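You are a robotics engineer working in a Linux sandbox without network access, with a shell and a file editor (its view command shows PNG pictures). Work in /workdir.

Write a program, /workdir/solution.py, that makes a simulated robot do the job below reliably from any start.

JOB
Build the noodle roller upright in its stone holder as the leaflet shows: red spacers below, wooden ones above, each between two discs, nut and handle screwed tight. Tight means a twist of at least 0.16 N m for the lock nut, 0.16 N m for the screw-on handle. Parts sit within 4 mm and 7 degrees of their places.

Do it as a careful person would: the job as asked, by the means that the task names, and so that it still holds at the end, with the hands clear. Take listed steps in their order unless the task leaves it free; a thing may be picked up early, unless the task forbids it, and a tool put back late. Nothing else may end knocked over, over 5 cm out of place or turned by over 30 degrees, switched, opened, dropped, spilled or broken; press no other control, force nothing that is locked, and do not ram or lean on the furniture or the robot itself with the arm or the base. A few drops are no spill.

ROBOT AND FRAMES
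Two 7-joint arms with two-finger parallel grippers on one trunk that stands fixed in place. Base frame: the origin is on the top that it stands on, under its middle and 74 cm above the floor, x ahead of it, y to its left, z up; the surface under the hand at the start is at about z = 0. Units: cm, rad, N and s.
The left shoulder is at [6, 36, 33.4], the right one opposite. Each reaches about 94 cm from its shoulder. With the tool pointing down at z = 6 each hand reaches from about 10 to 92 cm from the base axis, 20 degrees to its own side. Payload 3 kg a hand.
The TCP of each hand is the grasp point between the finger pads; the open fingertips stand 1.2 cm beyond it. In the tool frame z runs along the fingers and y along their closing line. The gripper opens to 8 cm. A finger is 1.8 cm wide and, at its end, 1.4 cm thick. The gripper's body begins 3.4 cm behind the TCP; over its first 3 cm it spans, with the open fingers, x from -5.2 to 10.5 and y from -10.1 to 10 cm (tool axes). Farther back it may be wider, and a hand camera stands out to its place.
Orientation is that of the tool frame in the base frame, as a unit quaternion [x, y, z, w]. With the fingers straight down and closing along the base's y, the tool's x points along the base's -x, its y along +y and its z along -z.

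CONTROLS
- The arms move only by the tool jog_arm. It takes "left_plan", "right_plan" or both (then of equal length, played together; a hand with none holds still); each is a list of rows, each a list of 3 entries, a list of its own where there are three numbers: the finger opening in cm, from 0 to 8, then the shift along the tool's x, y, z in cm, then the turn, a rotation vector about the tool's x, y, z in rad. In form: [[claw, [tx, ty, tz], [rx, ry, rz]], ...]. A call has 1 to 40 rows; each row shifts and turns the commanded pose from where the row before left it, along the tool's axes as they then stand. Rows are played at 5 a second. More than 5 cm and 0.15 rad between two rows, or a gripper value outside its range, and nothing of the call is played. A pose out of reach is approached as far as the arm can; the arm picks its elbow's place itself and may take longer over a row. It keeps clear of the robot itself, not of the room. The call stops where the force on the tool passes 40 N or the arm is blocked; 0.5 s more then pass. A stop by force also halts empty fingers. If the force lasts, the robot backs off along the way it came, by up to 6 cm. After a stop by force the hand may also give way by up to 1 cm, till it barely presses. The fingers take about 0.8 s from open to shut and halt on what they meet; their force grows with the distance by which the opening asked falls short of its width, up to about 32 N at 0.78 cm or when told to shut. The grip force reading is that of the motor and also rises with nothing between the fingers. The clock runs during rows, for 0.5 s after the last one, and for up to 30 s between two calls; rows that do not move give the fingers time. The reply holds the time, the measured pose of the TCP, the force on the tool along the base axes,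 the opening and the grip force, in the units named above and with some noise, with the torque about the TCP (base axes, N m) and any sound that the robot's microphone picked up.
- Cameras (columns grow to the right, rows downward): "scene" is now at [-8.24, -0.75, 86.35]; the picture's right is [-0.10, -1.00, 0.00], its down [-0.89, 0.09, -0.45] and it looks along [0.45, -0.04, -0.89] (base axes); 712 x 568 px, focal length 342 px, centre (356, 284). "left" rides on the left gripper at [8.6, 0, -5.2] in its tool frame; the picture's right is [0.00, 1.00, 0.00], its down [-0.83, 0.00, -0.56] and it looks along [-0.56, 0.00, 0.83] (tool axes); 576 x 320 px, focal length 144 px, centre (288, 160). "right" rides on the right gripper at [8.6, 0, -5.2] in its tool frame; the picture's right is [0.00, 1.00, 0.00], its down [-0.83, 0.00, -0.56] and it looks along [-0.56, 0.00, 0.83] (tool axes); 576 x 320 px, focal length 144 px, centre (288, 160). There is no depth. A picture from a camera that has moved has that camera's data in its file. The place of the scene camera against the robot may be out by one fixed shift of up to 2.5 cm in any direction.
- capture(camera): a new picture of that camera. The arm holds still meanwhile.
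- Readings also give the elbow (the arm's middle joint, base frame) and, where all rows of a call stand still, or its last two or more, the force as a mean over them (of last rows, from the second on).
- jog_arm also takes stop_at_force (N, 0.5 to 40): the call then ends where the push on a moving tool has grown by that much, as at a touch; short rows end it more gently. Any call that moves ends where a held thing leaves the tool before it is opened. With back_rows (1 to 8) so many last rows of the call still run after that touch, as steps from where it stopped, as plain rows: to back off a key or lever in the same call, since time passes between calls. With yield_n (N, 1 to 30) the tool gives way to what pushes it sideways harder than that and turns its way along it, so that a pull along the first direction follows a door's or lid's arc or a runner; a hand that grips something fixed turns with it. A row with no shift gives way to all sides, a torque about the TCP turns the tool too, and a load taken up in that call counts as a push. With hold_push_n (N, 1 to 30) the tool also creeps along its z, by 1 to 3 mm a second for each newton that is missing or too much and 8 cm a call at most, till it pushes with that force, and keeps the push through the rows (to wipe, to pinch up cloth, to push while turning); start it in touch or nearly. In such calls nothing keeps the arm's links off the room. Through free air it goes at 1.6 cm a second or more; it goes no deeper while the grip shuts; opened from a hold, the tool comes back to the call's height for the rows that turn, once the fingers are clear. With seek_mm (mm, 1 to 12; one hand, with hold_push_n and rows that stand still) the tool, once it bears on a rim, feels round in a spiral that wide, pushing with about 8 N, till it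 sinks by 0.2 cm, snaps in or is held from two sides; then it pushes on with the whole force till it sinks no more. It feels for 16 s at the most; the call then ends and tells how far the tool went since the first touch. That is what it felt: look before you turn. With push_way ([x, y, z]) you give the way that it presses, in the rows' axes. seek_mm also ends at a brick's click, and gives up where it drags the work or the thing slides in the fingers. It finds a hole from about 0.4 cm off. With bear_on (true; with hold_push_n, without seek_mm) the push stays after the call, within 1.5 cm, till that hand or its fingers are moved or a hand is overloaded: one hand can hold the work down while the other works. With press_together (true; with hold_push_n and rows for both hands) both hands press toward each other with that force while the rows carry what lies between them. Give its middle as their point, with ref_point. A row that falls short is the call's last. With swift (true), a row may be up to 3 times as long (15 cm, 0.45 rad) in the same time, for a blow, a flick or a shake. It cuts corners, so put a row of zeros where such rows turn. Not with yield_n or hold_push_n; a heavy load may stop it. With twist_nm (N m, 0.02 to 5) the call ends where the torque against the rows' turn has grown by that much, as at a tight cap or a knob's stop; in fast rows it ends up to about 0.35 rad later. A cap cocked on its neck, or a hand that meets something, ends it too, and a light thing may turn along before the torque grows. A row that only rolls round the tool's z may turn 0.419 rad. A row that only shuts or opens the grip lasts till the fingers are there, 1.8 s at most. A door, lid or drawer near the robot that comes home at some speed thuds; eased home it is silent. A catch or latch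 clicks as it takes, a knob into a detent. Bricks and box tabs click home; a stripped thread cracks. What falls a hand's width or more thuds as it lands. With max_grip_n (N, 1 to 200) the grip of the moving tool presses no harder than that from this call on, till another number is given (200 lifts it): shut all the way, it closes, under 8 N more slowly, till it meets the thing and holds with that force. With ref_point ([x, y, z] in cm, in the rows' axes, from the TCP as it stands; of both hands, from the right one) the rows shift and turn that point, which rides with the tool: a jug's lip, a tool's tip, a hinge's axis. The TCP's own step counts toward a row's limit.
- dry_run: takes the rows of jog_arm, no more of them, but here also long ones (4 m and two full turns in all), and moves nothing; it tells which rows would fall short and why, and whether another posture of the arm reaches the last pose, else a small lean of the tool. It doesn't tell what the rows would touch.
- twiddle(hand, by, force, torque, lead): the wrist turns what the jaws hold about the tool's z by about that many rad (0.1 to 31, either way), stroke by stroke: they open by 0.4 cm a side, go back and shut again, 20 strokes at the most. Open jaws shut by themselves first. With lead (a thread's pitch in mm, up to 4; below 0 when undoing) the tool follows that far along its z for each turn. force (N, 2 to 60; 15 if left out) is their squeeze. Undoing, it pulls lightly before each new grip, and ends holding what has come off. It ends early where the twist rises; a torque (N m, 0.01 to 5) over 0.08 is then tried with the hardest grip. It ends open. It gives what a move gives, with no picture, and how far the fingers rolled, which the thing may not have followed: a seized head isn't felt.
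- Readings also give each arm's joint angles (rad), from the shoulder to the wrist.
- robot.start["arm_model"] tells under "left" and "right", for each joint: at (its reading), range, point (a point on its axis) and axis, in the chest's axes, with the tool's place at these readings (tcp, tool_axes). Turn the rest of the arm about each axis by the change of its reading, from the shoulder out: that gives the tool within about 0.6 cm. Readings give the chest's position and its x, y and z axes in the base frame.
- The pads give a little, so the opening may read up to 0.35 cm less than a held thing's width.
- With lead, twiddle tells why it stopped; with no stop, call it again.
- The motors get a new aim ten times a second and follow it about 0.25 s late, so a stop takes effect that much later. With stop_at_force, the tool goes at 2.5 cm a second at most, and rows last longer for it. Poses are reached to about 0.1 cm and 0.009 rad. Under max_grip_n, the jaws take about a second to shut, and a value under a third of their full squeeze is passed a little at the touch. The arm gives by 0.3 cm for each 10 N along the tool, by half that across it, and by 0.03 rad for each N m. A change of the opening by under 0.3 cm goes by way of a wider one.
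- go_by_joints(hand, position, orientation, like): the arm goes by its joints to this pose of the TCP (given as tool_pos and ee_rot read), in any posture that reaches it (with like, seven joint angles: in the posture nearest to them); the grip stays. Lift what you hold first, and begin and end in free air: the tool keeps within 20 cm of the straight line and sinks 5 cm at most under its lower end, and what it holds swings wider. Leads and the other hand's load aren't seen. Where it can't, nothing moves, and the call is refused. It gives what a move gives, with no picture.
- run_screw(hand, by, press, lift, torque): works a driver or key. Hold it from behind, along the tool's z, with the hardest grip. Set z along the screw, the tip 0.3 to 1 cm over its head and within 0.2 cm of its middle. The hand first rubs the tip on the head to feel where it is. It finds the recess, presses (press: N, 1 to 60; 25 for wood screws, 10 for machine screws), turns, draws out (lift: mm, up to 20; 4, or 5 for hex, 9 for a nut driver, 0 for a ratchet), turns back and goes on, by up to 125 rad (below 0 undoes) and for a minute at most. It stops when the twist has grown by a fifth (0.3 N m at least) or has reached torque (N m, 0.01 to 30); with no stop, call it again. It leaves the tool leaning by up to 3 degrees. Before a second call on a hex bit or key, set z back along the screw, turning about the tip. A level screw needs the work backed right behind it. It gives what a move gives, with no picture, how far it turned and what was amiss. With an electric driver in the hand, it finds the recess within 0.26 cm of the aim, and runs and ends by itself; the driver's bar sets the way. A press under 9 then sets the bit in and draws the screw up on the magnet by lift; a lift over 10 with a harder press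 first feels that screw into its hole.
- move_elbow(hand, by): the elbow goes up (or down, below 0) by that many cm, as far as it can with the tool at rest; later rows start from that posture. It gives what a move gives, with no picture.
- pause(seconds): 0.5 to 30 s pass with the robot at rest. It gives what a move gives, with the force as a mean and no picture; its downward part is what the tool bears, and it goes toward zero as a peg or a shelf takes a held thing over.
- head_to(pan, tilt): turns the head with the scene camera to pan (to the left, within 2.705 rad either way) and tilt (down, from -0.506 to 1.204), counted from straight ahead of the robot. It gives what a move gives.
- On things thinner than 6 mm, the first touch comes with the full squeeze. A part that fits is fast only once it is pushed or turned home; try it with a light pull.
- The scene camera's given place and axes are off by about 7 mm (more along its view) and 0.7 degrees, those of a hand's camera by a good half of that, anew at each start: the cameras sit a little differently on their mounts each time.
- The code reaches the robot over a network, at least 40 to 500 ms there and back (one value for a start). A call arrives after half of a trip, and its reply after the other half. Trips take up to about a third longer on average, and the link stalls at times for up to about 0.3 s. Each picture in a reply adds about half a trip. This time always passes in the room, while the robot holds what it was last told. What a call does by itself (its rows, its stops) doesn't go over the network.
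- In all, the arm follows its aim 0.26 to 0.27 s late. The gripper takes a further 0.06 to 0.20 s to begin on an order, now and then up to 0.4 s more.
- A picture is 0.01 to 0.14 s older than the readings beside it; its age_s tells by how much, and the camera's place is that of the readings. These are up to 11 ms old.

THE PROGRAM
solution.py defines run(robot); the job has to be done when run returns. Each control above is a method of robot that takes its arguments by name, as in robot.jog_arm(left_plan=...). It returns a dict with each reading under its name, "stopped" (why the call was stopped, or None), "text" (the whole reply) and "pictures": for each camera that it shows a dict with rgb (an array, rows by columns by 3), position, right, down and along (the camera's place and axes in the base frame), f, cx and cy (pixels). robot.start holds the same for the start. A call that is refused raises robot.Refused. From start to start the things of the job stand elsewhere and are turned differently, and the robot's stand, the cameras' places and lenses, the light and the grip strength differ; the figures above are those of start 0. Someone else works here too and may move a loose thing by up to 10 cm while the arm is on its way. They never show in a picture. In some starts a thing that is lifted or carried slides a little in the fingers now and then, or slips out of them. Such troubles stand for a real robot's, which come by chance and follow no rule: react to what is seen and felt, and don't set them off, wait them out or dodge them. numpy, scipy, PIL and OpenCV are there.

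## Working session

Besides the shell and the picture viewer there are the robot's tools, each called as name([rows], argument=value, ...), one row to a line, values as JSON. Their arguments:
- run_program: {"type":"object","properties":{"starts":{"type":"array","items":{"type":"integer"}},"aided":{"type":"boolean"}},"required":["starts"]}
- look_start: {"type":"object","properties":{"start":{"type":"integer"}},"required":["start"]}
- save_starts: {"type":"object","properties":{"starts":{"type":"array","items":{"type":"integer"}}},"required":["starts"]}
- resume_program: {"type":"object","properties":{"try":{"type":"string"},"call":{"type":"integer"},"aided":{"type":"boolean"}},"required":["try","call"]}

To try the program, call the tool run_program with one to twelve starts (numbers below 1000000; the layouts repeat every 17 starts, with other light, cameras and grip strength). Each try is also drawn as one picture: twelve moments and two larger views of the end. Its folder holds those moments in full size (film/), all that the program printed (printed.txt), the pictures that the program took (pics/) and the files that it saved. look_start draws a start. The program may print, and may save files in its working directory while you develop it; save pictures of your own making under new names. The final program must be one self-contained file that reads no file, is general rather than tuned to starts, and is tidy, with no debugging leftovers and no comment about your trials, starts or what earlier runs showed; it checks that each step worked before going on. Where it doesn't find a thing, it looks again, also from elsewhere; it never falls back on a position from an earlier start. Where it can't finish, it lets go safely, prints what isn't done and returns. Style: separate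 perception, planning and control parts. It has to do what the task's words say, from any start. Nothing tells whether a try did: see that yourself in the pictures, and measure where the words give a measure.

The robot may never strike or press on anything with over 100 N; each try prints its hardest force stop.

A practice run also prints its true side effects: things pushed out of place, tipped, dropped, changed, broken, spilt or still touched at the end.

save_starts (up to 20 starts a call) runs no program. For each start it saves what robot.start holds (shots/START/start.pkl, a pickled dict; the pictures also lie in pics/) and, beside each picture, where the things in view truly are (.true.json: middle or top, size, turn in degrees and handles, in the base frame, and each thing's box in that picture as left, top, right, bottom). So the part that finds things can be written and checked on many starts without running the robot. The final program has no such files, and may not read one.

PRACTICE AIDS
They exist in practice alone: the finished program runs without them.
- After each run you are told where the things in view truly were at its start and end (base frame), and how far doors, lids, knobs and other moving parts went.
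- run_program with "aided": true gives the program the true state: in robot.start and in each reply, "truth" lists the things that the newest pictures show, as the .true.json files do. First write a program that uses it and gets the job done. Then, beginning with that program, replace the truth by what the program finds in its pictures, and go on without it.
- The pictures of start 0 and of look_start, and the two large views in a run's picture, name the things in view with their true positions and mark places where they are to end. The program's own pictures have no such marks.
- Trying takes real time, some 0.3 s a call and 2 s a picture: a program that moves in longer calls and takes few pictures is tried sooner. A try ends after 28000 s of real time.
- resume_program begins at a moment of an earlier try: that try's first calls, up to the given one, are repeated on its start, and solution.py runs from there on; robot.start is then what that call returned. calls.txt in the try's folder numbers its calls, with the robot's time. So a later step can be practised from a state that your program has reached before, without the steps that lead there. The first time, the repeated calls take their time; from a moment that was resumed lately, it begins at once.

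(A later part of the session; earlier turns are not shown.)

```bash
cd /workdir; mkdir -p tmp; cat > tmp/mont.py <<'E'
import pickle, numpy as np, cv2, json
ims=[]
for s in range(17):
    d=pickle.load(open(f'shots/{s}/start.pkl','rb'))
    im=d['pictures']['scene']['rgb']
    print(s,im.shape,d['pictures']['scene']['f'],d['pictures']['scene']['position'],d['pictures']['left']['f'],d['pictures']['left']['rgb'].shape,d['left_tool_pos'],d['right_tool_pos'],d['head pan, tilt'], d['chest position'])
    ims.append(cv2.resize(im,(712,568)))
for k in range(0,17,6):
    g=ims[k:k+6]
    while len(g)<6: g.append(np.zeros_like(ims[0]))
    m=np.vstack([np.hstack(g[:3]),np.hstack(g[3:])])
    cv2.imwrite(f'tmp/m{k}.png',m[...,::-1])
E
python3 tmp/mont.py
python3 - <<'E'
import json
for s in range(17):
    t=json.load(open(f'/workdir/shots/{s}/pics/000_scene.true.json'))['things']
    print('---',s)
    for x in sorted(t,key=lambda x:x['name']): print('  ',x['name'],x['centre'],x['size'],x['yaw'],x['tilt'],x['foot_top_z'], {k:v for k,v in x.items() if k not in('name','centre','size','yaw','tilt','foot_top_z','box')})
E
```

```text
0 (568, 712, 3) 341.7 [-8.24 -0.75 86.35] 144.2 (320, 576, 3) [64.01, 26.82, 29.06] [49.38, -19.14, 33.85] [-0.098, 1.101] [-0.0, -0.01, 33.4]
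1 (568, 712, 3) 294.8 [-8.14 -0.   86.39] 144.2 (320, 576, 3) [57.01, 35.44, 28.67] [55.24, -7.74, 28.07] [0.0, 1.096] [-0.0, -0.01, 33.38]
2 (568, 712, 3) 296.1 [-8.66 -2.55 86.32] 144.2 (320, 576, 3) [51.92, 3.97, 28.11] [47.14, -42.75, 28.44] [-0.333, 1.105] [0.01, 0.0, 33.4]
3 (568, 712, 3) 269.9 [-8.97 -1.11 85.85] 144.2 (320, 576, 3) [58.64, 19.64, 30.44] [54.2, -24.86, 32.68] [-0.155, 1.169] [-0.01, -0.0, 33.4]
4 (568, 712, 3) 285.9 [-8.56 -1.84 86.24] 144.2 (320, 576, 3) [57.34, 28.25, 33.47] [61.25, -26.8, 27.04] [-0.243, 1.115] [-0.01, -0.01, 33.41]
5 (568, 712, 3) 273.7 [-8.11 -2.13 86.65] 144.2 (320, 576, 3) [59.91, 29.42, 28.24] [51.49, -21.99, 27.07] [-0.264, 1.063] [-0.01, -0.01, 33.4]
6 (568, 712, 3) 277.1 [-8.48 -0.91 86.17] 144.2 (320, 576, 3) [62.57, 24.14, 31.71] [51.97, -20.76, 26.21] [-0.12, 1.124] [0.01, 0.0, 33.42]
7 (568, 712, 3) 315.4 [-9.39 -1.91 85.68] 144.2 (320, 576, 3) [66.18, 10.81, 28.4] [40.03, -32.78, 28.12] [-0.281, 1.192] [0.01, 0.01, 33.42]
8 (568, 712, 3) 308.1 [-8.75 -1.63 86.06] 144.2 (320, 576, 3) [60.56, 20.62, 33.62] [48.42, -19.25, 30.24] [-0.222, 1.138] [0.0, -0.01, 33.41]
9 (568, 712, 3) 296.5 [-9.   -1.59 85.88] 144.2 (320, 576, 3) [59.79, 25.37, 28.62] [53.13, -17.66, 26.62] [-0.223, 1.164] [0.0, 0.0, 33.4]
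10 (568, 712, 3) 306.6 [-8.51 -2.24 86.37] 144.2 (320, 576, 3) [59.16, 23.06, 31.71] [57.63, -25.02, 33.03] [-0.291, 1.1] [0.01, -0.0, 33.4]
11 (568, 712, 3) 280.6 [-8.9  -1.89 86.  ] 144.2 (320, 576, 3) [52.46, 13.73, 34.19] [48.49, -29.35, 26.16] [-0.26, 1.147] [0.01, 0.01, 33.4]
12 (568, 712, 3) 351.6 [-8.31 -1.15 86.33] 144.2 (320, 576, 3) [63.29, 22.28, 29.52] [51.67, -24.31, 36.15] [-0.148, 1.103] [0.0, 0.0, 33.4]
13 (568, 712, 3) 302.9 [-9.49 -3.1  85.9 ] 144.2 (320, 576, 3) [55.79, 10.35, 33.14] [47.75, -38.86, 26.97] [-0.445, 1.161] [-0.01, 0.0, 33.38]
14 (568, 712, 3) 336.1 [-9.52 -1.95 85.61] 144.2 (320, 576, 3) [53.54, 17.71, 30.71] [50.67, -23.5, 34.96] [-0.293, 1.203] [-0.0, 0.01, 33.38]
15 (568, 712, 3) 369.0 [-8.23 -1.56 86.45] 144.2 (320, 576, 3) [59.64, 23.15, 35.81] [51.23, -29.1, 29.42] [-0.199, 1.089] [-0.01, 0.0, 33.41]
16 (568, 712, 3) 288.3 [-9.02 -0.73 85.78] 144.2 (320, 576, 3) [41.13, 39.7, 35.79] [67.39, -6.27, 27.03] [-0.105, 1.178] [-0.01, 0.01, 33.4]
--- 0
   fluted disc [27.0, -20.9, 2.2] [5.2, 5.2, 0.6] -100.0 0 [1.9, 2.5] {}
   fluted disc [25.7, -29.0, 2.2] [5.2, 5.2, 0.6] -100.0 0 [1.9, 2.5] {}
   fluted disc [24.3, -37.1, 2.2] [5.2, 5.2, 0.6] -100.0 0 [1.9, 2.5] {}
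   fluted disc [22.9, -45.2, 2.2] [5.2, 5.2, 0.6] -100.0 0 [1.9, 2.5] {}
   fluted disc [34.2, -26.3, 2.2] [5.2, 5.2, 0.6] -100.0 0 [1.9, 2.5] {}
   fluted disc [32.8, -34.4, 2.2] [5.2, 5.2, 0.6] -100.0 0 [1.9, 2.5] {}
   fluted disc [31.5, -42.5, 2.2] [5.2, 5.2, 0.6] -100.0 0 [1.9, 2.5] {}
   lock nut [38.0, 26.3, 0.6] [2.9, 2.9, 1.1] -79.0 0 [0.0, 1.1] {}
   long spacer [32.7, 12.5, 1.3] [2.8, 2.8, 2.5] 170.0 0 [0.0, 2.5] {}
   long spacer [26.7, 0.9, 1.3] [2.8, 2.8, 2.5] -89.0 0 [0.0, 2.5] {}
   long spacer [47.7, 20.0, 1.3] [2.8, 2.8, 2.5] -71.0 0 [0.0, 2.5] {}
   roller spindle [20.4, 18.0, 1.0] [2.6, 2.6, 26.4] 147.0 93 [-1.1, 3.2] {}
   screw-on handle [43.8, 26.9, 4.0] [2.6, 2.6, 8.0] -82.0 0 [0.0, 8.0] {}
   short spacer [32.3, 6.1, 0.6] [2.8, 2.8, 1.3] 79.0 0 [0.0, 1.3] {}
   short spacer [32.7, 18.7, 0.6] [2.8, 2.8, 1.3] -86.0 0 [0.0, 1.3] {}
   short spacer [42.6, 7.5, 0.6] [2.8, 2.8, 1.3] -32.0 0 [0.0, 1.3] {}
--- 1
   fluted disc [23.6, -19.6, 2.2] [5.2, 5.2, 0.6] -85.0 0 [1.9, 2.5] {}
   fluted disc [24.3, -27.8, 2.2] [5.2, 5.2, 0.6] -85.0 0 [1.9, 2.5] {}
   fluted disc [25.0, -36.0, 2.2] [5.2, 5.2, 0.6] -85.0 0 [1.9, 2.5] {}
   fluted disc [25.7, -44.1, 2.2] [5.2, 5.2, 0.6] -85.0 0 [1.9, 2.5] {}
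   fluted disc [31.9, -23.0, 2.2] [5.2, 5.2, 0.6] -85.0 0 [1.9, 2.5] {}
   fluted disc [32.6, -31.2, 2.2] [5.2, 5.2, 0.6] -85.0 0 [1.9, 2.5] {}
   fluted disc [33.3, -39.4, 2.2] [5.2, 5.2, 0.6] -85.0 0 [1.9, 2.5] {}
   lock nut [37.0, 28.4, 0.6] [2.9, 2.9, 1.1] -62.0 0 [0.0, 1.1] {}
   long spacer [29.2, 16.1, 1.3] [2.8, 2.8, 2.5] 167.0 0 [0.0, 2.5] {}
   long spacer [38.0, 9.8, 1.3] [2.8, 2.8, 2.5] -108.0 0 [0.0, 2.5] {}
   long spacer [37.6, 22.1, 1.3] [2.8, 2.8, 2.5] -77.0 0 [0.0, 2.5] {}
   roller spindle [22.9, 20.6, 1.0] [2.6, 2.6, 26.4] 173.0 93 [-1.1, 3.2] {}
   screw-on handle [48.0, 31.1, 4.0] [2.6, 2.6, 8.0] -92.0 0 [0.0, 8.0] {}
   short spacer [20.8, 3.1, 0.6] [2.8, 2.8, 1.3] -64.0 0 [0.0, 1.3] {}
   short spacer [31.6, 20.9, 0.6] [2.8, 2.8, 1.3] -83.0 0 [0.0, 1.3] {}
   short spacer [34.7, 15.2, 0.6] [2.8, 2.8, 1.3] -95.0 0 [0.0, 1.3] {}
--- 2
   fluted disc [29.5, -29.3, 2.2] [5.2, 5.2, 0.6] -98.0 0 [1.9, 2.5] {}
   fluted disc [28.4, -37.4, 2.2] [5.2, 5.2, 0.6] -98.0 0 [1.9, 2.5] {}
   fluted disc [27.3, -45.5, 2.2] [5.2, 5.2, 0.6] -98.0 0 [1.9, 2.5] {}
   fluted disc [26.2, -53.7, 2.2] [5.2, 5.2, 0.6] -98.0 0 [1.9, 2.5] {}
   fluted disc [36.9, -34.4, 2.2] [5.2, 5.2, 0.6] -98.0 0 [1.9, 2.5] {}
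   fluted disc [35.8, -42.6, 2.2] [5.2, 5.2, 0.6] -98.0 0 [1.9, 2.5] {}
   fluted disc [34.7, -50.7, 2.2] [5.2, 5.2, 0.6] -98.0 0 [1.9, 2.5] {}
   lock nut [23.3, 14.2, 0.6] [2.9, 2.9, 1.1] -97.0 0 [0.0, 1.1] {}
   long spacer [22.9, -9.8, 1.3] [2.8, 2.8, 2.5] -75.0 0 [0.0, 2.5] {}
   long spacer [45.9, -4.7, 1.3] [2.8, 2.8, 2.5] 142.0 0 [0.0, 2.5] {}
   long spacer [45.6, 4.5, 1.3] [2.8, 2.8, 2.5] -59.0 0 [0.0, 2.5] {}
   roller spindle [14.7, 0.4, 1.0] [2.6, 2.6, 26.4] 154.0 93 [-1.1, 3.2] {}
   screw-on handle [51.5, 15.8, 4.0] [2.6, 2.6, 8.0] 49.0 0 [0.0, 8.0] {}
   short spacer [36.6, -7.3, 0.6] [2.8, 2.8, 1.3] -112.0 0 [0.0, 1.3] {}
   short spacer [29.5, 3.3, 0.6] [2.8, 2.8, 1.3] -99.0 0 [0.0, 1.3] {}
   short spacer [34.6, 1.4, 0.6] [2.8, 2.8, 1.3] -88.0 0 [0.0, 1.3] {}
--- 3
   fluted disc [25.3, -21.0, 2.2] [5.2, 5.2, 0.6] -88.0 0 [1.9, 2.5] {}
   fluted disc [25.5, -29.2, 2.2] [5.2, 5.2, 0.6] -88.0 0 [1.9, 2.5] {}
   fluted disc [25.7, -37.4, 2.2] [5.2, 5.2, 0.6] -88.0 0 [1.9, 2.5] {}
   fluted disc [26.0, -45.6, 2.2] [5.2, 5.2, 0.6] -88.0 0 [1.9, 2.5] {}
   fluted disc [33.4, -24.9, 2.2] [5.2, 5.2, 0.6] -88.0 0 [1.9, 2.5] {}
   fluted disc [33.6, -33.1, 2.2] [5.2, 5.2, 0.6] -88.0 0 [1.9, 2.5] {}
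   fluted disc [33.8, -41.3, 2.2] [5.2, 5.2, 0.6] -88.0 0 [1.9, 2.5] {}
   lock nut [26.3, 22.4, 0.6] [2.9, 2.9, 1.1] -119.0 0 [0.0, 1.1] {}
   long spacer [29.8, 9.5, 1.3] [2.8, 2.8, 2.5] -102.0 0 [0.0, 2.5] {}
   long spacer [39.6, 6.4, 1.3] [2.8, 2.8, 2.5] -83.0 0 [0.0, 2.5] {}
   long spacer [40.3, 20.2, 1.3] [2.8, 2.8, 2.5] -98.0 0 [0.0, 2.5] {}
   roller spindle [18.1, 7.0, 1.0] [2.6, 2.6, 26.4] -160.0 93 [-1.1, 3.2] {}
   screw-on handle [45.0, 20.7, 4.0] [2.6, 2.6, 8.0] 170.0 0 [0.0, 8.0] {}
   short spacer [36.7, 0.4, 0.6] [2.8, 2.8, 1.3] -87.0 0 [0.0, 1.3] {}
   short spacer [34.5, 18.0, 0.6] [2.8, 2.8, 1.3] -70.0 0 [0.0, 1.3] {}
   short spacer [32.0, 4.0, 0.6] [2.8, 2.8, 1.3] -91.0 0 [0.0, 1.3] {}
--- 4
   fluted disc [25.5, -26.1, 2.2] [5.2, 5.2, 0.6] -69.0 0 [1.9, 2.5] {}
   fluted disc [28.6, -33.7, 2.2] [5.2, 5.2, 0.6] -69.0 0 [1.9, 2.5] {}
   fluted disc [31.6, -41.4, 2.2] [5.2, 5.2, 0.6] -69.0 0 [1.9, 2.5] {}
   fluted disc [34.6, -49.0, 2.2] [5.2, 5.2, 0.6] -69.0 0 [1.9, 2.5] {}
   fluted disc [34.5, -27.0, 2.2] [5.2, 5.2, 0.6] -69.0 0 [1.9, 2.5] {}
   fluted disc [37.5, -34.6, 2.2] [5.2, 5.2, 0.6] -69.0 0 [1.9, 2.5] {}
   fluted disc [40.5, -42.3, 2.2] [5.2, 5.2, 0.6] -69.0 0 [1.9, 2.5] {}
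   lock nut [35.9, 24.3, 0.6] [2.9, 2.9, 1.1] -113.0 0 [0.0, 1.1] {}
   long spacer [26.5, 1.3, 1.3] [2.8, 2.8, 2.5] -94.0 0 [0.0, 2.5] {}
   long spacer [39.8, 4.3, 1.3] [2.8, 2.8, 2.5] -9.0 0 [0.0, 2.5] {}
   long spacer [38.1, 17.2, 1.3] [2.8, 2.8, 2.5] -67.0 0 [0.0, 2.5] {}
   roller spindle [14.6, 6.0, 1.0] [2.6, 2.6, 26.4] -167.0 93 [-1.1, 3.2] {}
   screw-on handle [46.1, 23.9, 4.0] [2.6, 2.6, 8.0] -120.0 0 [0.0, 8.0] {}
   short spacer [31.3, 3.5, 0.6] [2.8, 2.8, 1.3] -91.0 0 [0.0, 1.3] {}
   short spacer [30.6, 14.6, 0.6] [2.8, 2.8, 1.3] -114.0 0 [0.0, 1.3] {}
   short spacer [44.6, 13.0, 0.6] [2.8, 2.8, 1.3] -145.0 0 [0.0, 1.3] {}
--- 5
   fluted disc [20.0, -21.4, 2.2] [5.2, 5.2, 0.6] -91.0 0 [1.9, 2.5] {}
   fluted disc [19.9, -29.6, 2.2] [5.2, 5.2, 0.6] -91.0 0 [1.9, 2.5] {}
   fluted disc [19.7, -37.8, 2.2] [5.2, 5.2, 0.6] -91.0 0 [1.9, 2.5] {}
   fluted disc [27.9, -25.6, 2.2] [5.2, 5.2, 0.6] -91.0 0 [1.9, 2.5] {}
   fluted disc [27.8, -33.8, 2.2] [5.2, 5.2, 0.6] -91.0 0 [1.9, 2.5] {}
   fluted disc [27.6, -42.0, 2.2] [5.2, 5.2, 0.6] -91.0 0 [1.9, 2.5] {}
   leaflet [56.5, -13.5, 13.3] [42.0, 19.3, 26.5] -92.0 0 [0.0, 26.5] {}
   lock nut [26.7, 27.2, 0.6] [2.9, 2.9, 1.1] -119.0 0 [0.0, 1.1] {}
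   long spacer [31.8, 14.4, 1.3] [2.8, 2.8, 2.5] 177.0 0 [0.0, 2.5] {}
   long spacer [43.0, 4.3, 1.3] [2.8, 2.8, 2.5] -89.0 0 [0.0, 2.5] {}
   long spacer [46.4, 12.8, 1.3] [2.8, 2.8, 2.5] -101.0 0 [0.0, 2.5] {}
   roller spindle [17.1, 11.2, 1.0] [2.6, 2.6, 26.4] 138.0 93 [-1.1, 3.2] {}
   screw-on handle [39.8, 27.8, 4.0] [2.6, 2.6, 8.0] -89.0 0 [0.0, 8.0] {}
   short spacer [27.5, -4.8, 0.6] [2.8, 2.8, 1.3] -123.0 0 [0.0, 1.3] {}
   short spacer [35.9, 6.1, 0.6] [2.8, 2.8, 1.3] 61.0 0 [0.0, 1.3] {}
   short spacer [36.5, 13.5, 0.6] [2.8, 2.8, 1.3] -85.0 0 [0.0, 1.3] {}
--- 6
   fluted disc [29.3, -23.3, 2.2] [5.2, 5.2, 0.6] -73.0 0 [1.9, 2.5] {}
   fluted disc [31.8, -31.1, 2.2] [5.2, 5.2, 0.6] -73.0 0 [1.9, 2.5] {}
   fluted disc [34.2, -39.0, 2.2] [5.2, 5.2, 0.6] -73.0 0 [1.9, 2.5] {}
   fluted disc [36.6, -46.8, 2.2] [5.2, 5.2, 0.6] -73.0 0 [1.9, 2.5] {}
   fluted disc [38.2, -24.8, 2.2] [5.2, 5.2, 0.6] -73.0 0 [1.9, 2.5] {}
   fluted disc [40.6, -32.7, 2.2] [5.2, 5.2, 0.6] -73.0 0 [1.9, 2.5] {}
   fluted disc [43.1, -40.5, 2.2] [5.2, 5.2, 0.6] -73.0 0 [1.9, 2.5] {}
   lock nut [40.9, 26.1, 0.6] [2.9, 2.9, 1.1] -65.0 0 [0.0, 1.1] {}
   long spacer [33.8, 12.3, 1.3] [2.8, 2.8, 2.5] -67.0 0 [0.0, 2.5] {}
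   long spacer [47.3, 2.0, 1.3] [2.8, 2.8, 2.5] -76.0 0 [0.0, 2.5] {}
   long spacer [46.1, 13.9, 1.3] [2.8, 2.8, 2.5] 48.0 0 [0.0, 2.5] {}
   roller spindle [24.0, 19.5, 1.0] [2.6, 2.6, 26.4] 171.0 93 [-1.1, 3.2] {}
   screw-on handle [43.3, 20.2, 4.0] [2.6, 2.6, 8.0] -120.0 0 [0.0, 8.0] {}
   short spacer [26.7, 2.4, 0.6] [2.8, 2.8, 1.3] -116.0 0 [0.0, 1.3] {}
   short spacer [33.8, 18.7, 0.6] [2.8, 2.8, 1.3] -97.0 0 [0.0, 1.3] {}
   short spacer [40.1, 5.8, 0.6] [2.8, 2.8, 1.3] -117.0 0 [0.0, 1.3] {}
--- 7
   fluted disc [28.5, -32.3, 2.2] [5.2, 5.2, 0.6] -111.0 0 [1.9, 2.5] {}
   fluted disc [25.5, -39.9, 2.2] [5.2, 5.2, 0.6] -111.0 0 [1.9, 2.5] {}
   fluted disc [22.6, -47.6, 2.2] [5.2, 5.2, 0.6] -111.0 0 [1.9, 2.5] {}
   fluted disc [34.5, -38.9, 2.2] [5.2, 5.2, 0.6] -111.0 0 [1.9, 2.5] {}
   fluted disc [31.6, -46.6, 2.2] [5.2, 5.2, 0.6] -111.0 0 [1.9, 2.5] {}
   fluted disc [28.6, -54.3, 2.2] [5.2, 5.2, 0.6] -111.0 0 [1.9, 2.5] {}
   lock nut [30.0, 17.5, 0.6] [2.9, 2.9, 1.1] -93.0 0 [0.0, 1.1] {}
   long spacer [23.9, -0.6, 1.3] [2.8, 2.8, 2.5] -107.0 0 [0.0, 2.5] {}
   long spacer [42.0, -4.3, 1.3] [2.8, 2.8, 2.5] -81.0 0 [0.0, 2.5] {}
   long spacer [35.9, 1.2, 1.3] [2.8, 2.8, 2.5] -91.0 0 [0.0, 2.5] {}
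   roller spindle [12.4, 4.1, 1.0] [2.6, 2.6, 26.4] 161.0 93 [-1.1, 3.2] {}
   screw-on handle [42.7, 16.0, 4.0] [2.6, 2.6, 8.0] -59.0 0 [0.0, 8.0] {}
   short spacer [38.4, -9.1, 0.6] [2.8, 2.8, 1.3] -81.0 0 [0.0, 1.3] {}
   short spacer [38.6, 10.8, 0.6] [2.8, 2.8, 1.3] -86.0 0 [0.0, 1.3] {}
   short spacer [30.7, 5.5, 0.6] [2.8, 2.8, 1.3] 76.0 0 [0.0, 1.3] {}
   stone holder [36.5, -18.5, 2.5] [11.2, 11.2, 5.0] -90.0 0 [0.0, 5.0] {}
--- 8
   fluted disc [28.4, -24.6, 2.2] [5.2, 5.2, 0.6] -79.0 0 [1.9, 2.5] {}
   fluted disc [29.9, -32.7, 2.2] [5.2, 5.2, 0.6] -79.0 0 [1.9, 2.5] {}
   fluted disc [31.4, -40.8, 2.2] [5.2, 5.2, 0.6] -79.0 0 [1.9, 2.5] {}
   fluted disc [33.0, -48.8, 2.2] [5.2, 5.2, 0.6] -79.0 0 [1.9, 2.5] {}
   fluted disc [37.0, -27.2, 2.2] [5.2, 5.2, 0.6] -79.0 0 [1.9, 2.5] {}
   fluted disc [38.6, -35.3, 2.2] [5.2, 5.2, 0.6] -79.0 0 [1.9, 2.5] {}
   fluted disc [40.1, -43.3, 2.2] [5.2, 5.2, 0.6] -79.0 0 [1.9, 2.5] {}
   lock nut [21.4, 24.4, 0.6] [2.9, 2.9, 1.1] -91.0 0 [0.0, 1.1] {}
   long spacer [27.3, -1.3, 1.3] [2.8, 2.8, 2.5] -111.0 0 [0.0, 2.5] {}
   long spacer [45.8, 7.0, 1.3] [2.8, 2.8, 2.5] -119.0 0 [0.0, 2.5] {}
   long spacer [46.2, 13.9, 1.3] [2.8, 2.8, 2.5] 160.0 0 [0.0, 2.5] {}
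   roller spindle [26.3, 22.4, 1.0] [2.6, 2.6, 26.4] 167.0 93 [-1.1, 3.2] {}
   screw-on handle [41.8, 28.6, 4.0] [2.6, 2.6, 8.0] -85.0 0 [0.0, 8.0] {}
   short spacer [39.7, 2.7, 0.6] [2.8, 2.8, 1.3] -77.0 0 [0.0, 1.3] {}
   short spacer [33.1, 10.5, 0.6] [2.8, 2.8, 1.3] 43.0 0 [0.0, 1.3] {}
   short spacer [47.2, 1.0, 0.6] [2.8, 2.8, 1.3] -77.0 0 [0.0, 1.3] {}
--- 9
   fluted disc [32.5, -23.7, 2.2] [5.2, 5.2, 0.6] -98.0 0 [1.9, 2.5] {}
   fluted disc [31.3, -31.8, 2.2] [5.2, 5.2, 0.6] -98.0 0 [1.9, 2.5] {}
   fluted disc [30.1, -39.9, 2.2] [5.2, 5.2, 0.6] -98.0 0 [1.9, 2.5] {}
   fluted disc [28.9, -48.0, 2.2] [5.2, 5.2, 0.6] -98.0 0 [1.9, 2.5] {}
   fluted disc [39.8, -28.9, 2.2] [5.2, 5.2, 0.6] -98.0 0 [1.9, 2.5] {}
   fluted disc [38.6, -37.1, 2.2] [5.2, 5.2, 0.6] -98.0 0 [1.9, 2.5] {}
   fluted disc [37.4, -45.2, 2.2] [5.2, 5.2, 0.6] -98.0 0 [1.9, 2.5] {}
   lock nut [29.3, 28.8, 0.6] [2.9, 2.9, 1.1] -90.0 0 [0.0, 1.1] {}
   long spacer [21.2, 1.0, 1.3] [2.8, 2.8, 2.5] -88.0 0 [0.0, 2.5] {}
   long spacer [32.9, 5.1, 1.3] [2.8, 2.8, 2.5] 171.0 0 [0.0, 2.5] {}
   long spacer [40.6, 12.7, 1.3] [2.8, 2.8, 2.5] -110.0 0 [0.0, 2.5] {}
   roller spindle [16.9, 19.9, 1.0] [2.6, 2.6, 26.4] 158.0 93 [-1.1, 3.2] {}
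   screw-on handle [36.5, 27.2, 4.0] [2.6, 2.6, 8.0] -100.0 0 [0.0, 8.0] {}
   short spacer [27.3, 0.4, 0.6] [2.8, 2.8, 1.3] -92.0 0 [0.0, 1.3] {}
   short spacer [41.3, 6.1, 0.6] [2.8, 2.8, 1.3] -99.0 0 [0.0, 1.3] {}
   short spacer [32.2, 10.8, 0.6] [2.8, 2.8, 1.3] -85.0 0 [0.0, 1.3] {}
--- 10
   fluted disc [31.7, -23.7, 2.2] [5.2, 5.2, 0.6] -90.0 0 [1.9, 2.5] {}
   fluted disc [31.7, -31.9, 2.2] [5.2, 5.2, 0.6] -90.0 0 [1.9, 2.5] {}
   fluted disc [31.8, -40.1, 2.2] [5.2, 5.2, 0.6] -90.0 0 [1.9, 2.5] {}
   fluted disc [31.8, -48.3, 2.2] [5.2, 5.2, 0.6] -90.0 0 [1.9, 2.5] {}
   fluted disc [39.7, -27.7, 2.2] [5.2, 5.2, 0.6] -90.0 0 [1.9, 2.5] {}
   fluted disc [39.8, -35.9, 2.2] [5.2, 5.2, 0.6] -90.0 0 [1.9, 2.5] {}
   fluted disc [39.8, -44.1, 2.2] [5.2, 5.2, 0.6] -90.0 0 [1.9, 2.5] {}
   lock nut [27.9, 22.4, 0.6] [2.9, 2.9, 1.1] -99.0 0 [0.0, 1.1] {}
   long spacer [26.6, 11.0, 1.3] [2.8, 2.8, 2.5] -72.0 0 [0.0, 2.5] {}
   long spacer [40.6, 3.9, 1.3] [2.8, 2.8, 2.5] -110.0 0 [0.0, 2.5] {}
   long spacer [46.8, 7.1, 1.3] [2.8, 2.8, 2.5] -71.0 0 [0.0, 2.5] {}
   roller spindle [14.7, 8.7, 1.0] [2.6, 2.6, 26.4] 161.0 93 [-1.1, 3.2] {}
   screw-on handle [46.1, 16.0, 4.0] [2.6, 2.6, 8.0] -105.0 0 [0.0, 8.0] {}
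   short spacer [27.3, 0.9, 0.6] [2.8, 2.8, 1.3] 136.0 0 [0.0, 1.3] {}
   short spacer [29.1, 16.9, 0.6] [2.8, 2.8, 1.3] -62.0 0 [0.0, 1.3] {}
   short spacer [40.5, 10.8, 0.6] [2.8, 2.8, 1.3] -74.0 0 [0.0, 1.3] {}
--- 11
   fluted disc [33.1, -25.3, 2.2] [5.2, 5.2, 0.6] -104.0 0 [1.9, 2.5] {}
   fluted disc [31.1, -33.3, 2.2] [5.2, 5.2, 0.6] -104.0 0 [1.9, 2.5] {}
   fluted disc [29.2, -41.2, 2.2] [5.2, 5.2, 0.6] -104.0 0 [1.9, 2.5] {}
   fluted disc [27.2, -49.2, 2.2] [5.2, 5.2, 0.6] -104.0 0 [1.9, 2.5] {}
   fluted disc [39.9, -31.2, 2.2] [5.2, 5.2, 0.6] -104.0 0 [1.9, 2.5] {}
   fluted disc [37.9, -39.2, 2.2] [5.2, 5.2, 0.6] -104.0 0 [1.9, 2.5] {}
   fluted disc [36.0, -47.1, 2.2] [5.2, 5.2, 0.6] -104.0 0 [1.9, 2.5] {}
   lock nut [30.9, 17.6, 0.6] [2.9, 2.9, 1.1] -65.0 0 [0.0, 1.1] {}
   long spacer [27.5, 6.2, 1.3] [2.8, 2.8, 2.5] 72.0 0 [0.0, 2.5] {}
   long spacer [44.0, -12.9, 1.3] [2.8, 2.8, 2.5] -100.0 0 [0.0, 2.5] {}
   long spacer [37.0, 13.9, 1.3] [2.8, 2.8, 2.5] -46.0 0 [0.0, 2.5] {}
   roller spindle [13.1, 11.2, 1.0] [2.6, 2.6, 26.4] 145.0 93 [-1.1, 3.2] {}
   screw-on handle [35.0, 23.5, 4.0] [2.6, 2.6, 8.0] -111.0 0 [0.0, 8.0] {}
   short spacer [14.8, -12.9, 0.6] [2.8, 2.8, 1.3] -79.0 0 [0.0, 1.3] {}
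   short spacer [23.5, 13.6, 0.6] [2.8, 2.8, 1.3] -94.0 0 [0.0, 1.3] {}
   short spacer [34.2, 8.5, 0.6] [2.8, 2.8, 1.3] -107.0 0 [0.0, 1.3] {}
--- 12
   fluted disc [32.9, -24.8, 2.2] [5.2, 5.2, 0.6] -84.0 0 [1.9, 2.5] {}
   fluted disc [33.7, -33.0, 2.2] [5.2, 5.2, 0.6] -84.0 0 [1.9, 2.5] {}
   fluted disc [34.5, -41.2, 2.2] [5.2, 5.2, 0.6] -84.0 0 [1.9, 2.5] {}
   fluted disc [35.3, -49.3, 2.2] [5.2, 5.2, 0.6] -84.0 0 [1.9, 2.5] {}
   fluted disc [41.2, -28.1, 2.2] [5.2, 5.2, 0.6] -84.0 0 [1.9, 2.5] {}
   fluted disc [42.0, -36.3, 2.2] [5.2, 5.2, 0.6] -84.0 0 [1.9, 2.5] {}
   fluted disc [42.8, -44.5, 2.2] [5.2, 5.2, 0.6] -84.0 0 [1.9, 2.5] {}
   lock nut [32.4, 28.2, 0.6] [2.9, 2.9, 1.1] 31.0 0 [0.0, 1.1] {}
   long spacer [32.2, 11.8, 1.3] [2.8, 2.8, 2.5] -101.0 0 [0.0, 2.5] {}
   long spacer [38.9, 4.8, 1.3] [2.8, 2.8, 2.5] -119.0 0 [0.0, 2.5] {}
   long spacer [45.4, 17.1, 1.3] [2.8, 2.8, 2.5] -80.0 0 [0.0, 2.5] {}
   roller spindle [23.4, 15.9, 1.0] [2.6, 2.6, 26.4] 166.0 93 [-1.1, 3.2] {}
   screw-on handle [42.5, 24.7, 4.0] [2.6, 2.6, 8.0] 159.0 0 [0.0, 8.0] {}
   short spacer [27.1, -3.1, 0.6] [2.8, 2.8, 1.3] -158.0 0 [0.0, 1.3] {}
   short spacer [31.9, 19.0, 0.6] [2.8, 2.8, 1.3] -62.0 0 [0.0, 1.3] {}
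   short spacer [50.0, 11.6, 0.6] [2.8, 2.8, 1.3] -86.0 0 [0.0, 1.3] {}
--- 13
   fluted disc [30.6, -35.2, 2.2] [5.2, 5.2, 0.6] -82.0 0 [1.9, 2.5] {}
   fluted disc [31.7, -43.3, 2.2] [5.2, 5.2, 0.6] -82.0 0 [1.9, 2.5] {}
   fluted disc [32.9, -51.5, 2.2] [5.2, 5.2, 0.6] -82.0 0 [1.9, 2.5] {}
   fluted disc [34.0, -59.6, 2.2] [5.2, 5.2, 0.6] -82.0 0 [1.9, 2.5] {}
   fluted disc [39.1, -38.1, 2.2] [5.2, 5.2, 0.6] -82.0 0 [1.9, 2.5] {}
   fluted disc [40.2, -46.3, 2.2] [5.2, 5.2, 0.6] -82.0 0 [1.9, 2.5] {}
   fluted disc [41.4, -54.4, 2.2] [5.2, 5.2, 0.6] -82.0 0 [1.9, 2.5] {}
   lock nut [27.3, 12.5, 0.6] [2.9, 2.9, 1.1] -114.0 0 [0.0, 1.1] {}
   long spacer [27.1, -11.5, 1.3] [2.8, 2.8, 2.5] -113.0 0 [0.0, 2.5] {}
   long spacer [43.0, -6.7, 1.3] [2.8, 2.8, 2.5] -105.0 0 [0.0, 2.5] {}
   long spacer [52.5, 3.3, 1.3] [2.8, 2.8, 2.5] -97.0 0 [0.0, 2.5] {}
   roller spindle [16.2, 6.6, 1.0] [2.6, 2.6, 26.4] -170.0 93 [-1.1, 3.2] {}
   screw-on handle [44.8, 7.2, 4.0] [2.6, 2.6, 8.0] -94.0 0 [0.0, 8.0] {}
   short spacer [21.1, -15.7, 0.6] [2.8, 2.8, 1.3] -136.0 0 [0.0, 1.3] {}
   short spacer [33.4, -4.5, 0.6] [2.8, 2.8, 1.3] 54.0 0 [0.0, 1.3] {}
   short spacer [45.4, 1.1, 0.6] [2.8, 2.8, 1.3] -66.0 0 [0.0, 1.3] {}
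--- 14
   fluted disc [26.2, -22.2, 2.2] [5.2, 5.2, 0.6] -104.0 0 [1.9, 2.5] {}
   fluted disc [24.2, -30.2, 2.2] [5.2, 5.2, 0.6] -104.0 0 [1.9, 2.5] {}
   fluted disc [22.2, -38.1, 2.2] [5.2, 5.2, 0.6] -104.0 0 [1.9, 2.5] {}
   fluted disc [33.0, -28.2, 2.2] [5.2, 5.2, 0.6] -104.0 0 [1.9, 2.5] {}
   fluted disc [31.0, -36.1, 2.2] [5.2, 5.2, 0.6] -104.0 0 [1.9, 2.5] {}
   fluted disc [29.0, -44.1, 2.2] [5.2, 5.2, 0.6] -104.0 0 [1.9, 2.5] {}
   leaflet [61.1, -0.2, 13.3] [42.0, 19.3, 26.5] -92.0 0 [0.0, 26.5] {}
   lock nut [26.1, 12.4, 0.6] [2.9, 2.9, 1.1] -67.0 0 [0.0, 1.1] {}
   long spacer [31.7, 11.9, 1.3] [2.8, 2.8, 2.5] -60.0 0 [0.0, 2.5] {}
   long spacer [42.7, 6.3, 1.3] [2.8, 2.8, 2.5] -104.0 0 [0.0, 2.5] {}
   long spacer [42.0, 16.5, 1.3] [2.8, 2.8, 2.5] 124.0 0 [0.0, 2.5] {}
   roller spindle [16.0, 6.9, 1.0] [2.6, 2.6, 26.4] -178.0 93 [-1.1, 3.2] {}
   screw-on handle [39.3, 26.6, 4.0] [2.6, 2.6, 8.0] -66.0 0 [0.0, 8.0] {}
   short spacer [31.8, 5.7, 0.6] [2.8, 2.8, 1.3] -71.0 0 [0.0, 1.3] {}
   short spacer [28.7, 18.7, 0.6] [2.8, 2.8, 1.3] -87.0 0 [0.0, 1.3] {}
   short spacer [36.9, 6.5, 0.6] [2.8, 2.8, 1.3] -81.0 0 [0.0, 1.3] {}
--- 15
   fluted disc [27.5, -25.1, 2.2] [5.2, 5.2, 0.6] -78.0 0 [1.9, 2.5] {}
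   fluted disc [29.2, -33.1, 2.2] [5.2, 5.2, 0.6] -78.0 0 [1.9, 2.5] {}
   fluted disc [31.0, -41.1, 2.2] [5.2, 5.2, 0.6] -78.0 0 [1.9, 2.5] {}
   fluted disc [32.7, -49.1, 2.2] [5.2, 5.2, 0.6] -78.0 0 [1.9, 2.5] {}
   fluted disc [36.2, -27.4, 2.2] [5.2, 5.2, 0.6] -78.0 0 [1.9, 2.5] {}
   fluted disc [37.9, -35.4, 2.2] [5.2, 5.2, 0.6] -78.0 0 [1.9, 2.5] {}
   fluted disc [39.6, -43.4, 2.2] [5.2, 5.2, 0.6] -78.0 0 [1.9, 2.5] {}
   lock nut [29.1, 26.7, 0.6] [2.9, 2.9, 1.1] -113.0 0 [0.0, 1.1] {}
   long spacer [34.8, 10.3, 1.3] [2.8, 2.8, 2.5] -87.0 0 [0.0, 2.5] {}
   long spacer [42.4, 0.4, 1.3] [2.8, 2.8, 2.5] -76.0 0 [0.0, 2.5] {}
   long spacer [28.3, 10.8, 1.3] [2.8, 2.8, 2.5] -77.0 0 [0.0, 2.5] {}
   roller spindle [15.5, 9.6, 1.0] [2.6, 2.6, 26.4] 136.0 93 [-1.1, 3.2] {}
   screw-on handle [38.5, 23.2, 4.0] [2.6, 2.6, 8.0] -82.0 0 [0.0, 8.0] {}
   short spacer [20.1, -7.2, 0.6] [2.8, 2.8, 1.3] -84.0 0 [0.0, 1.3] {}
   short spacer [34.1, 15.7, 0.6] [2.8, 2.8, 1.3] 131.0 0 [0.0, 1.3] {}
   short spacer [44.5, 11.8, 0.6] [2.8, 2.8, 1.3] -98.0 0 [0.0, 1.3] {}
--- 16
   fluted disc [19.1, -14.1, 2.2] [5.2, 5.2, 0.6] -75.0 0 [1.9, 2.5] {}
   fluted disc [21.3, -22.0, 2.2] [5.2, 5.2, 0.6] -75.0 0 [1.9, 2.5] {}
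   fluted disc [23.4, -29.9, 2.2] [5.2, 5.2, 0.6] -75.0 0 [1.9, 2.5] {}
   fluted disc [25.5, -37.9, 2.2] [5.2, 5.2, 0.6] -75.0 0 [1.9, 2.5] {}
   fluted disc [27.9, -16.0, 2.2] [5.2, 5.2, 0.6] -75.0 0 [1.9, 2.5] {}
   fluted disc [30.0, -23.9, 2.2] [5.2, 5.2, 0.6] -75.0 0 [1.9, 2.5] {}
   fluted disc [32.2, -31.8, 2.2] [5.2, 5.2, 0.6] -75.0 0 [1.9, 2.5] {}
   lock nut [27.9, 37.0, 0.6] [2.9, 2.9, 1.1] -76.0 0 [0.0, 1.1] {}
   long spacer [45.9, 11.1, 1.3] [2.8, 2.8, 2.5] -96.0 0 [0.0, 2.5] {}
   long spacer [40.7, 15.8, 1.3] [2.8, 2.8, 2.5] -114.0 0 [0.0, 2.5] {}
   long spacer [34.0, 22.9, 1.3] [2.8, 2.8, 2.5] -70.0 0 [0.0, 2.5] {}
   roller spindle [17.9, 17.7, 1.0] [2.6, 2.6, 26.4] 137.0 93 [-1.1, 3.2] {}
   screw-on handle [42.7, 38.8, 4.0] [2.6, 2.6, 8.0] 15.0 0 [0.0, 8.0] {}
   short spacer [31.8, 14.7, 0.6] [2.8, 2.8, 1.3] -3.0 0 [0.0, 1.3] {}
   short spacer [34.5, 29.6, 0.6] [2.8, 2.8, 1.3] 0.0 0 [0.0, 1.3] {}
   short spacer [39.7, 22.1, 0.6] [2.8, 2.8, 1.3] -84.0 0 [0.0, 1.3] {}
```

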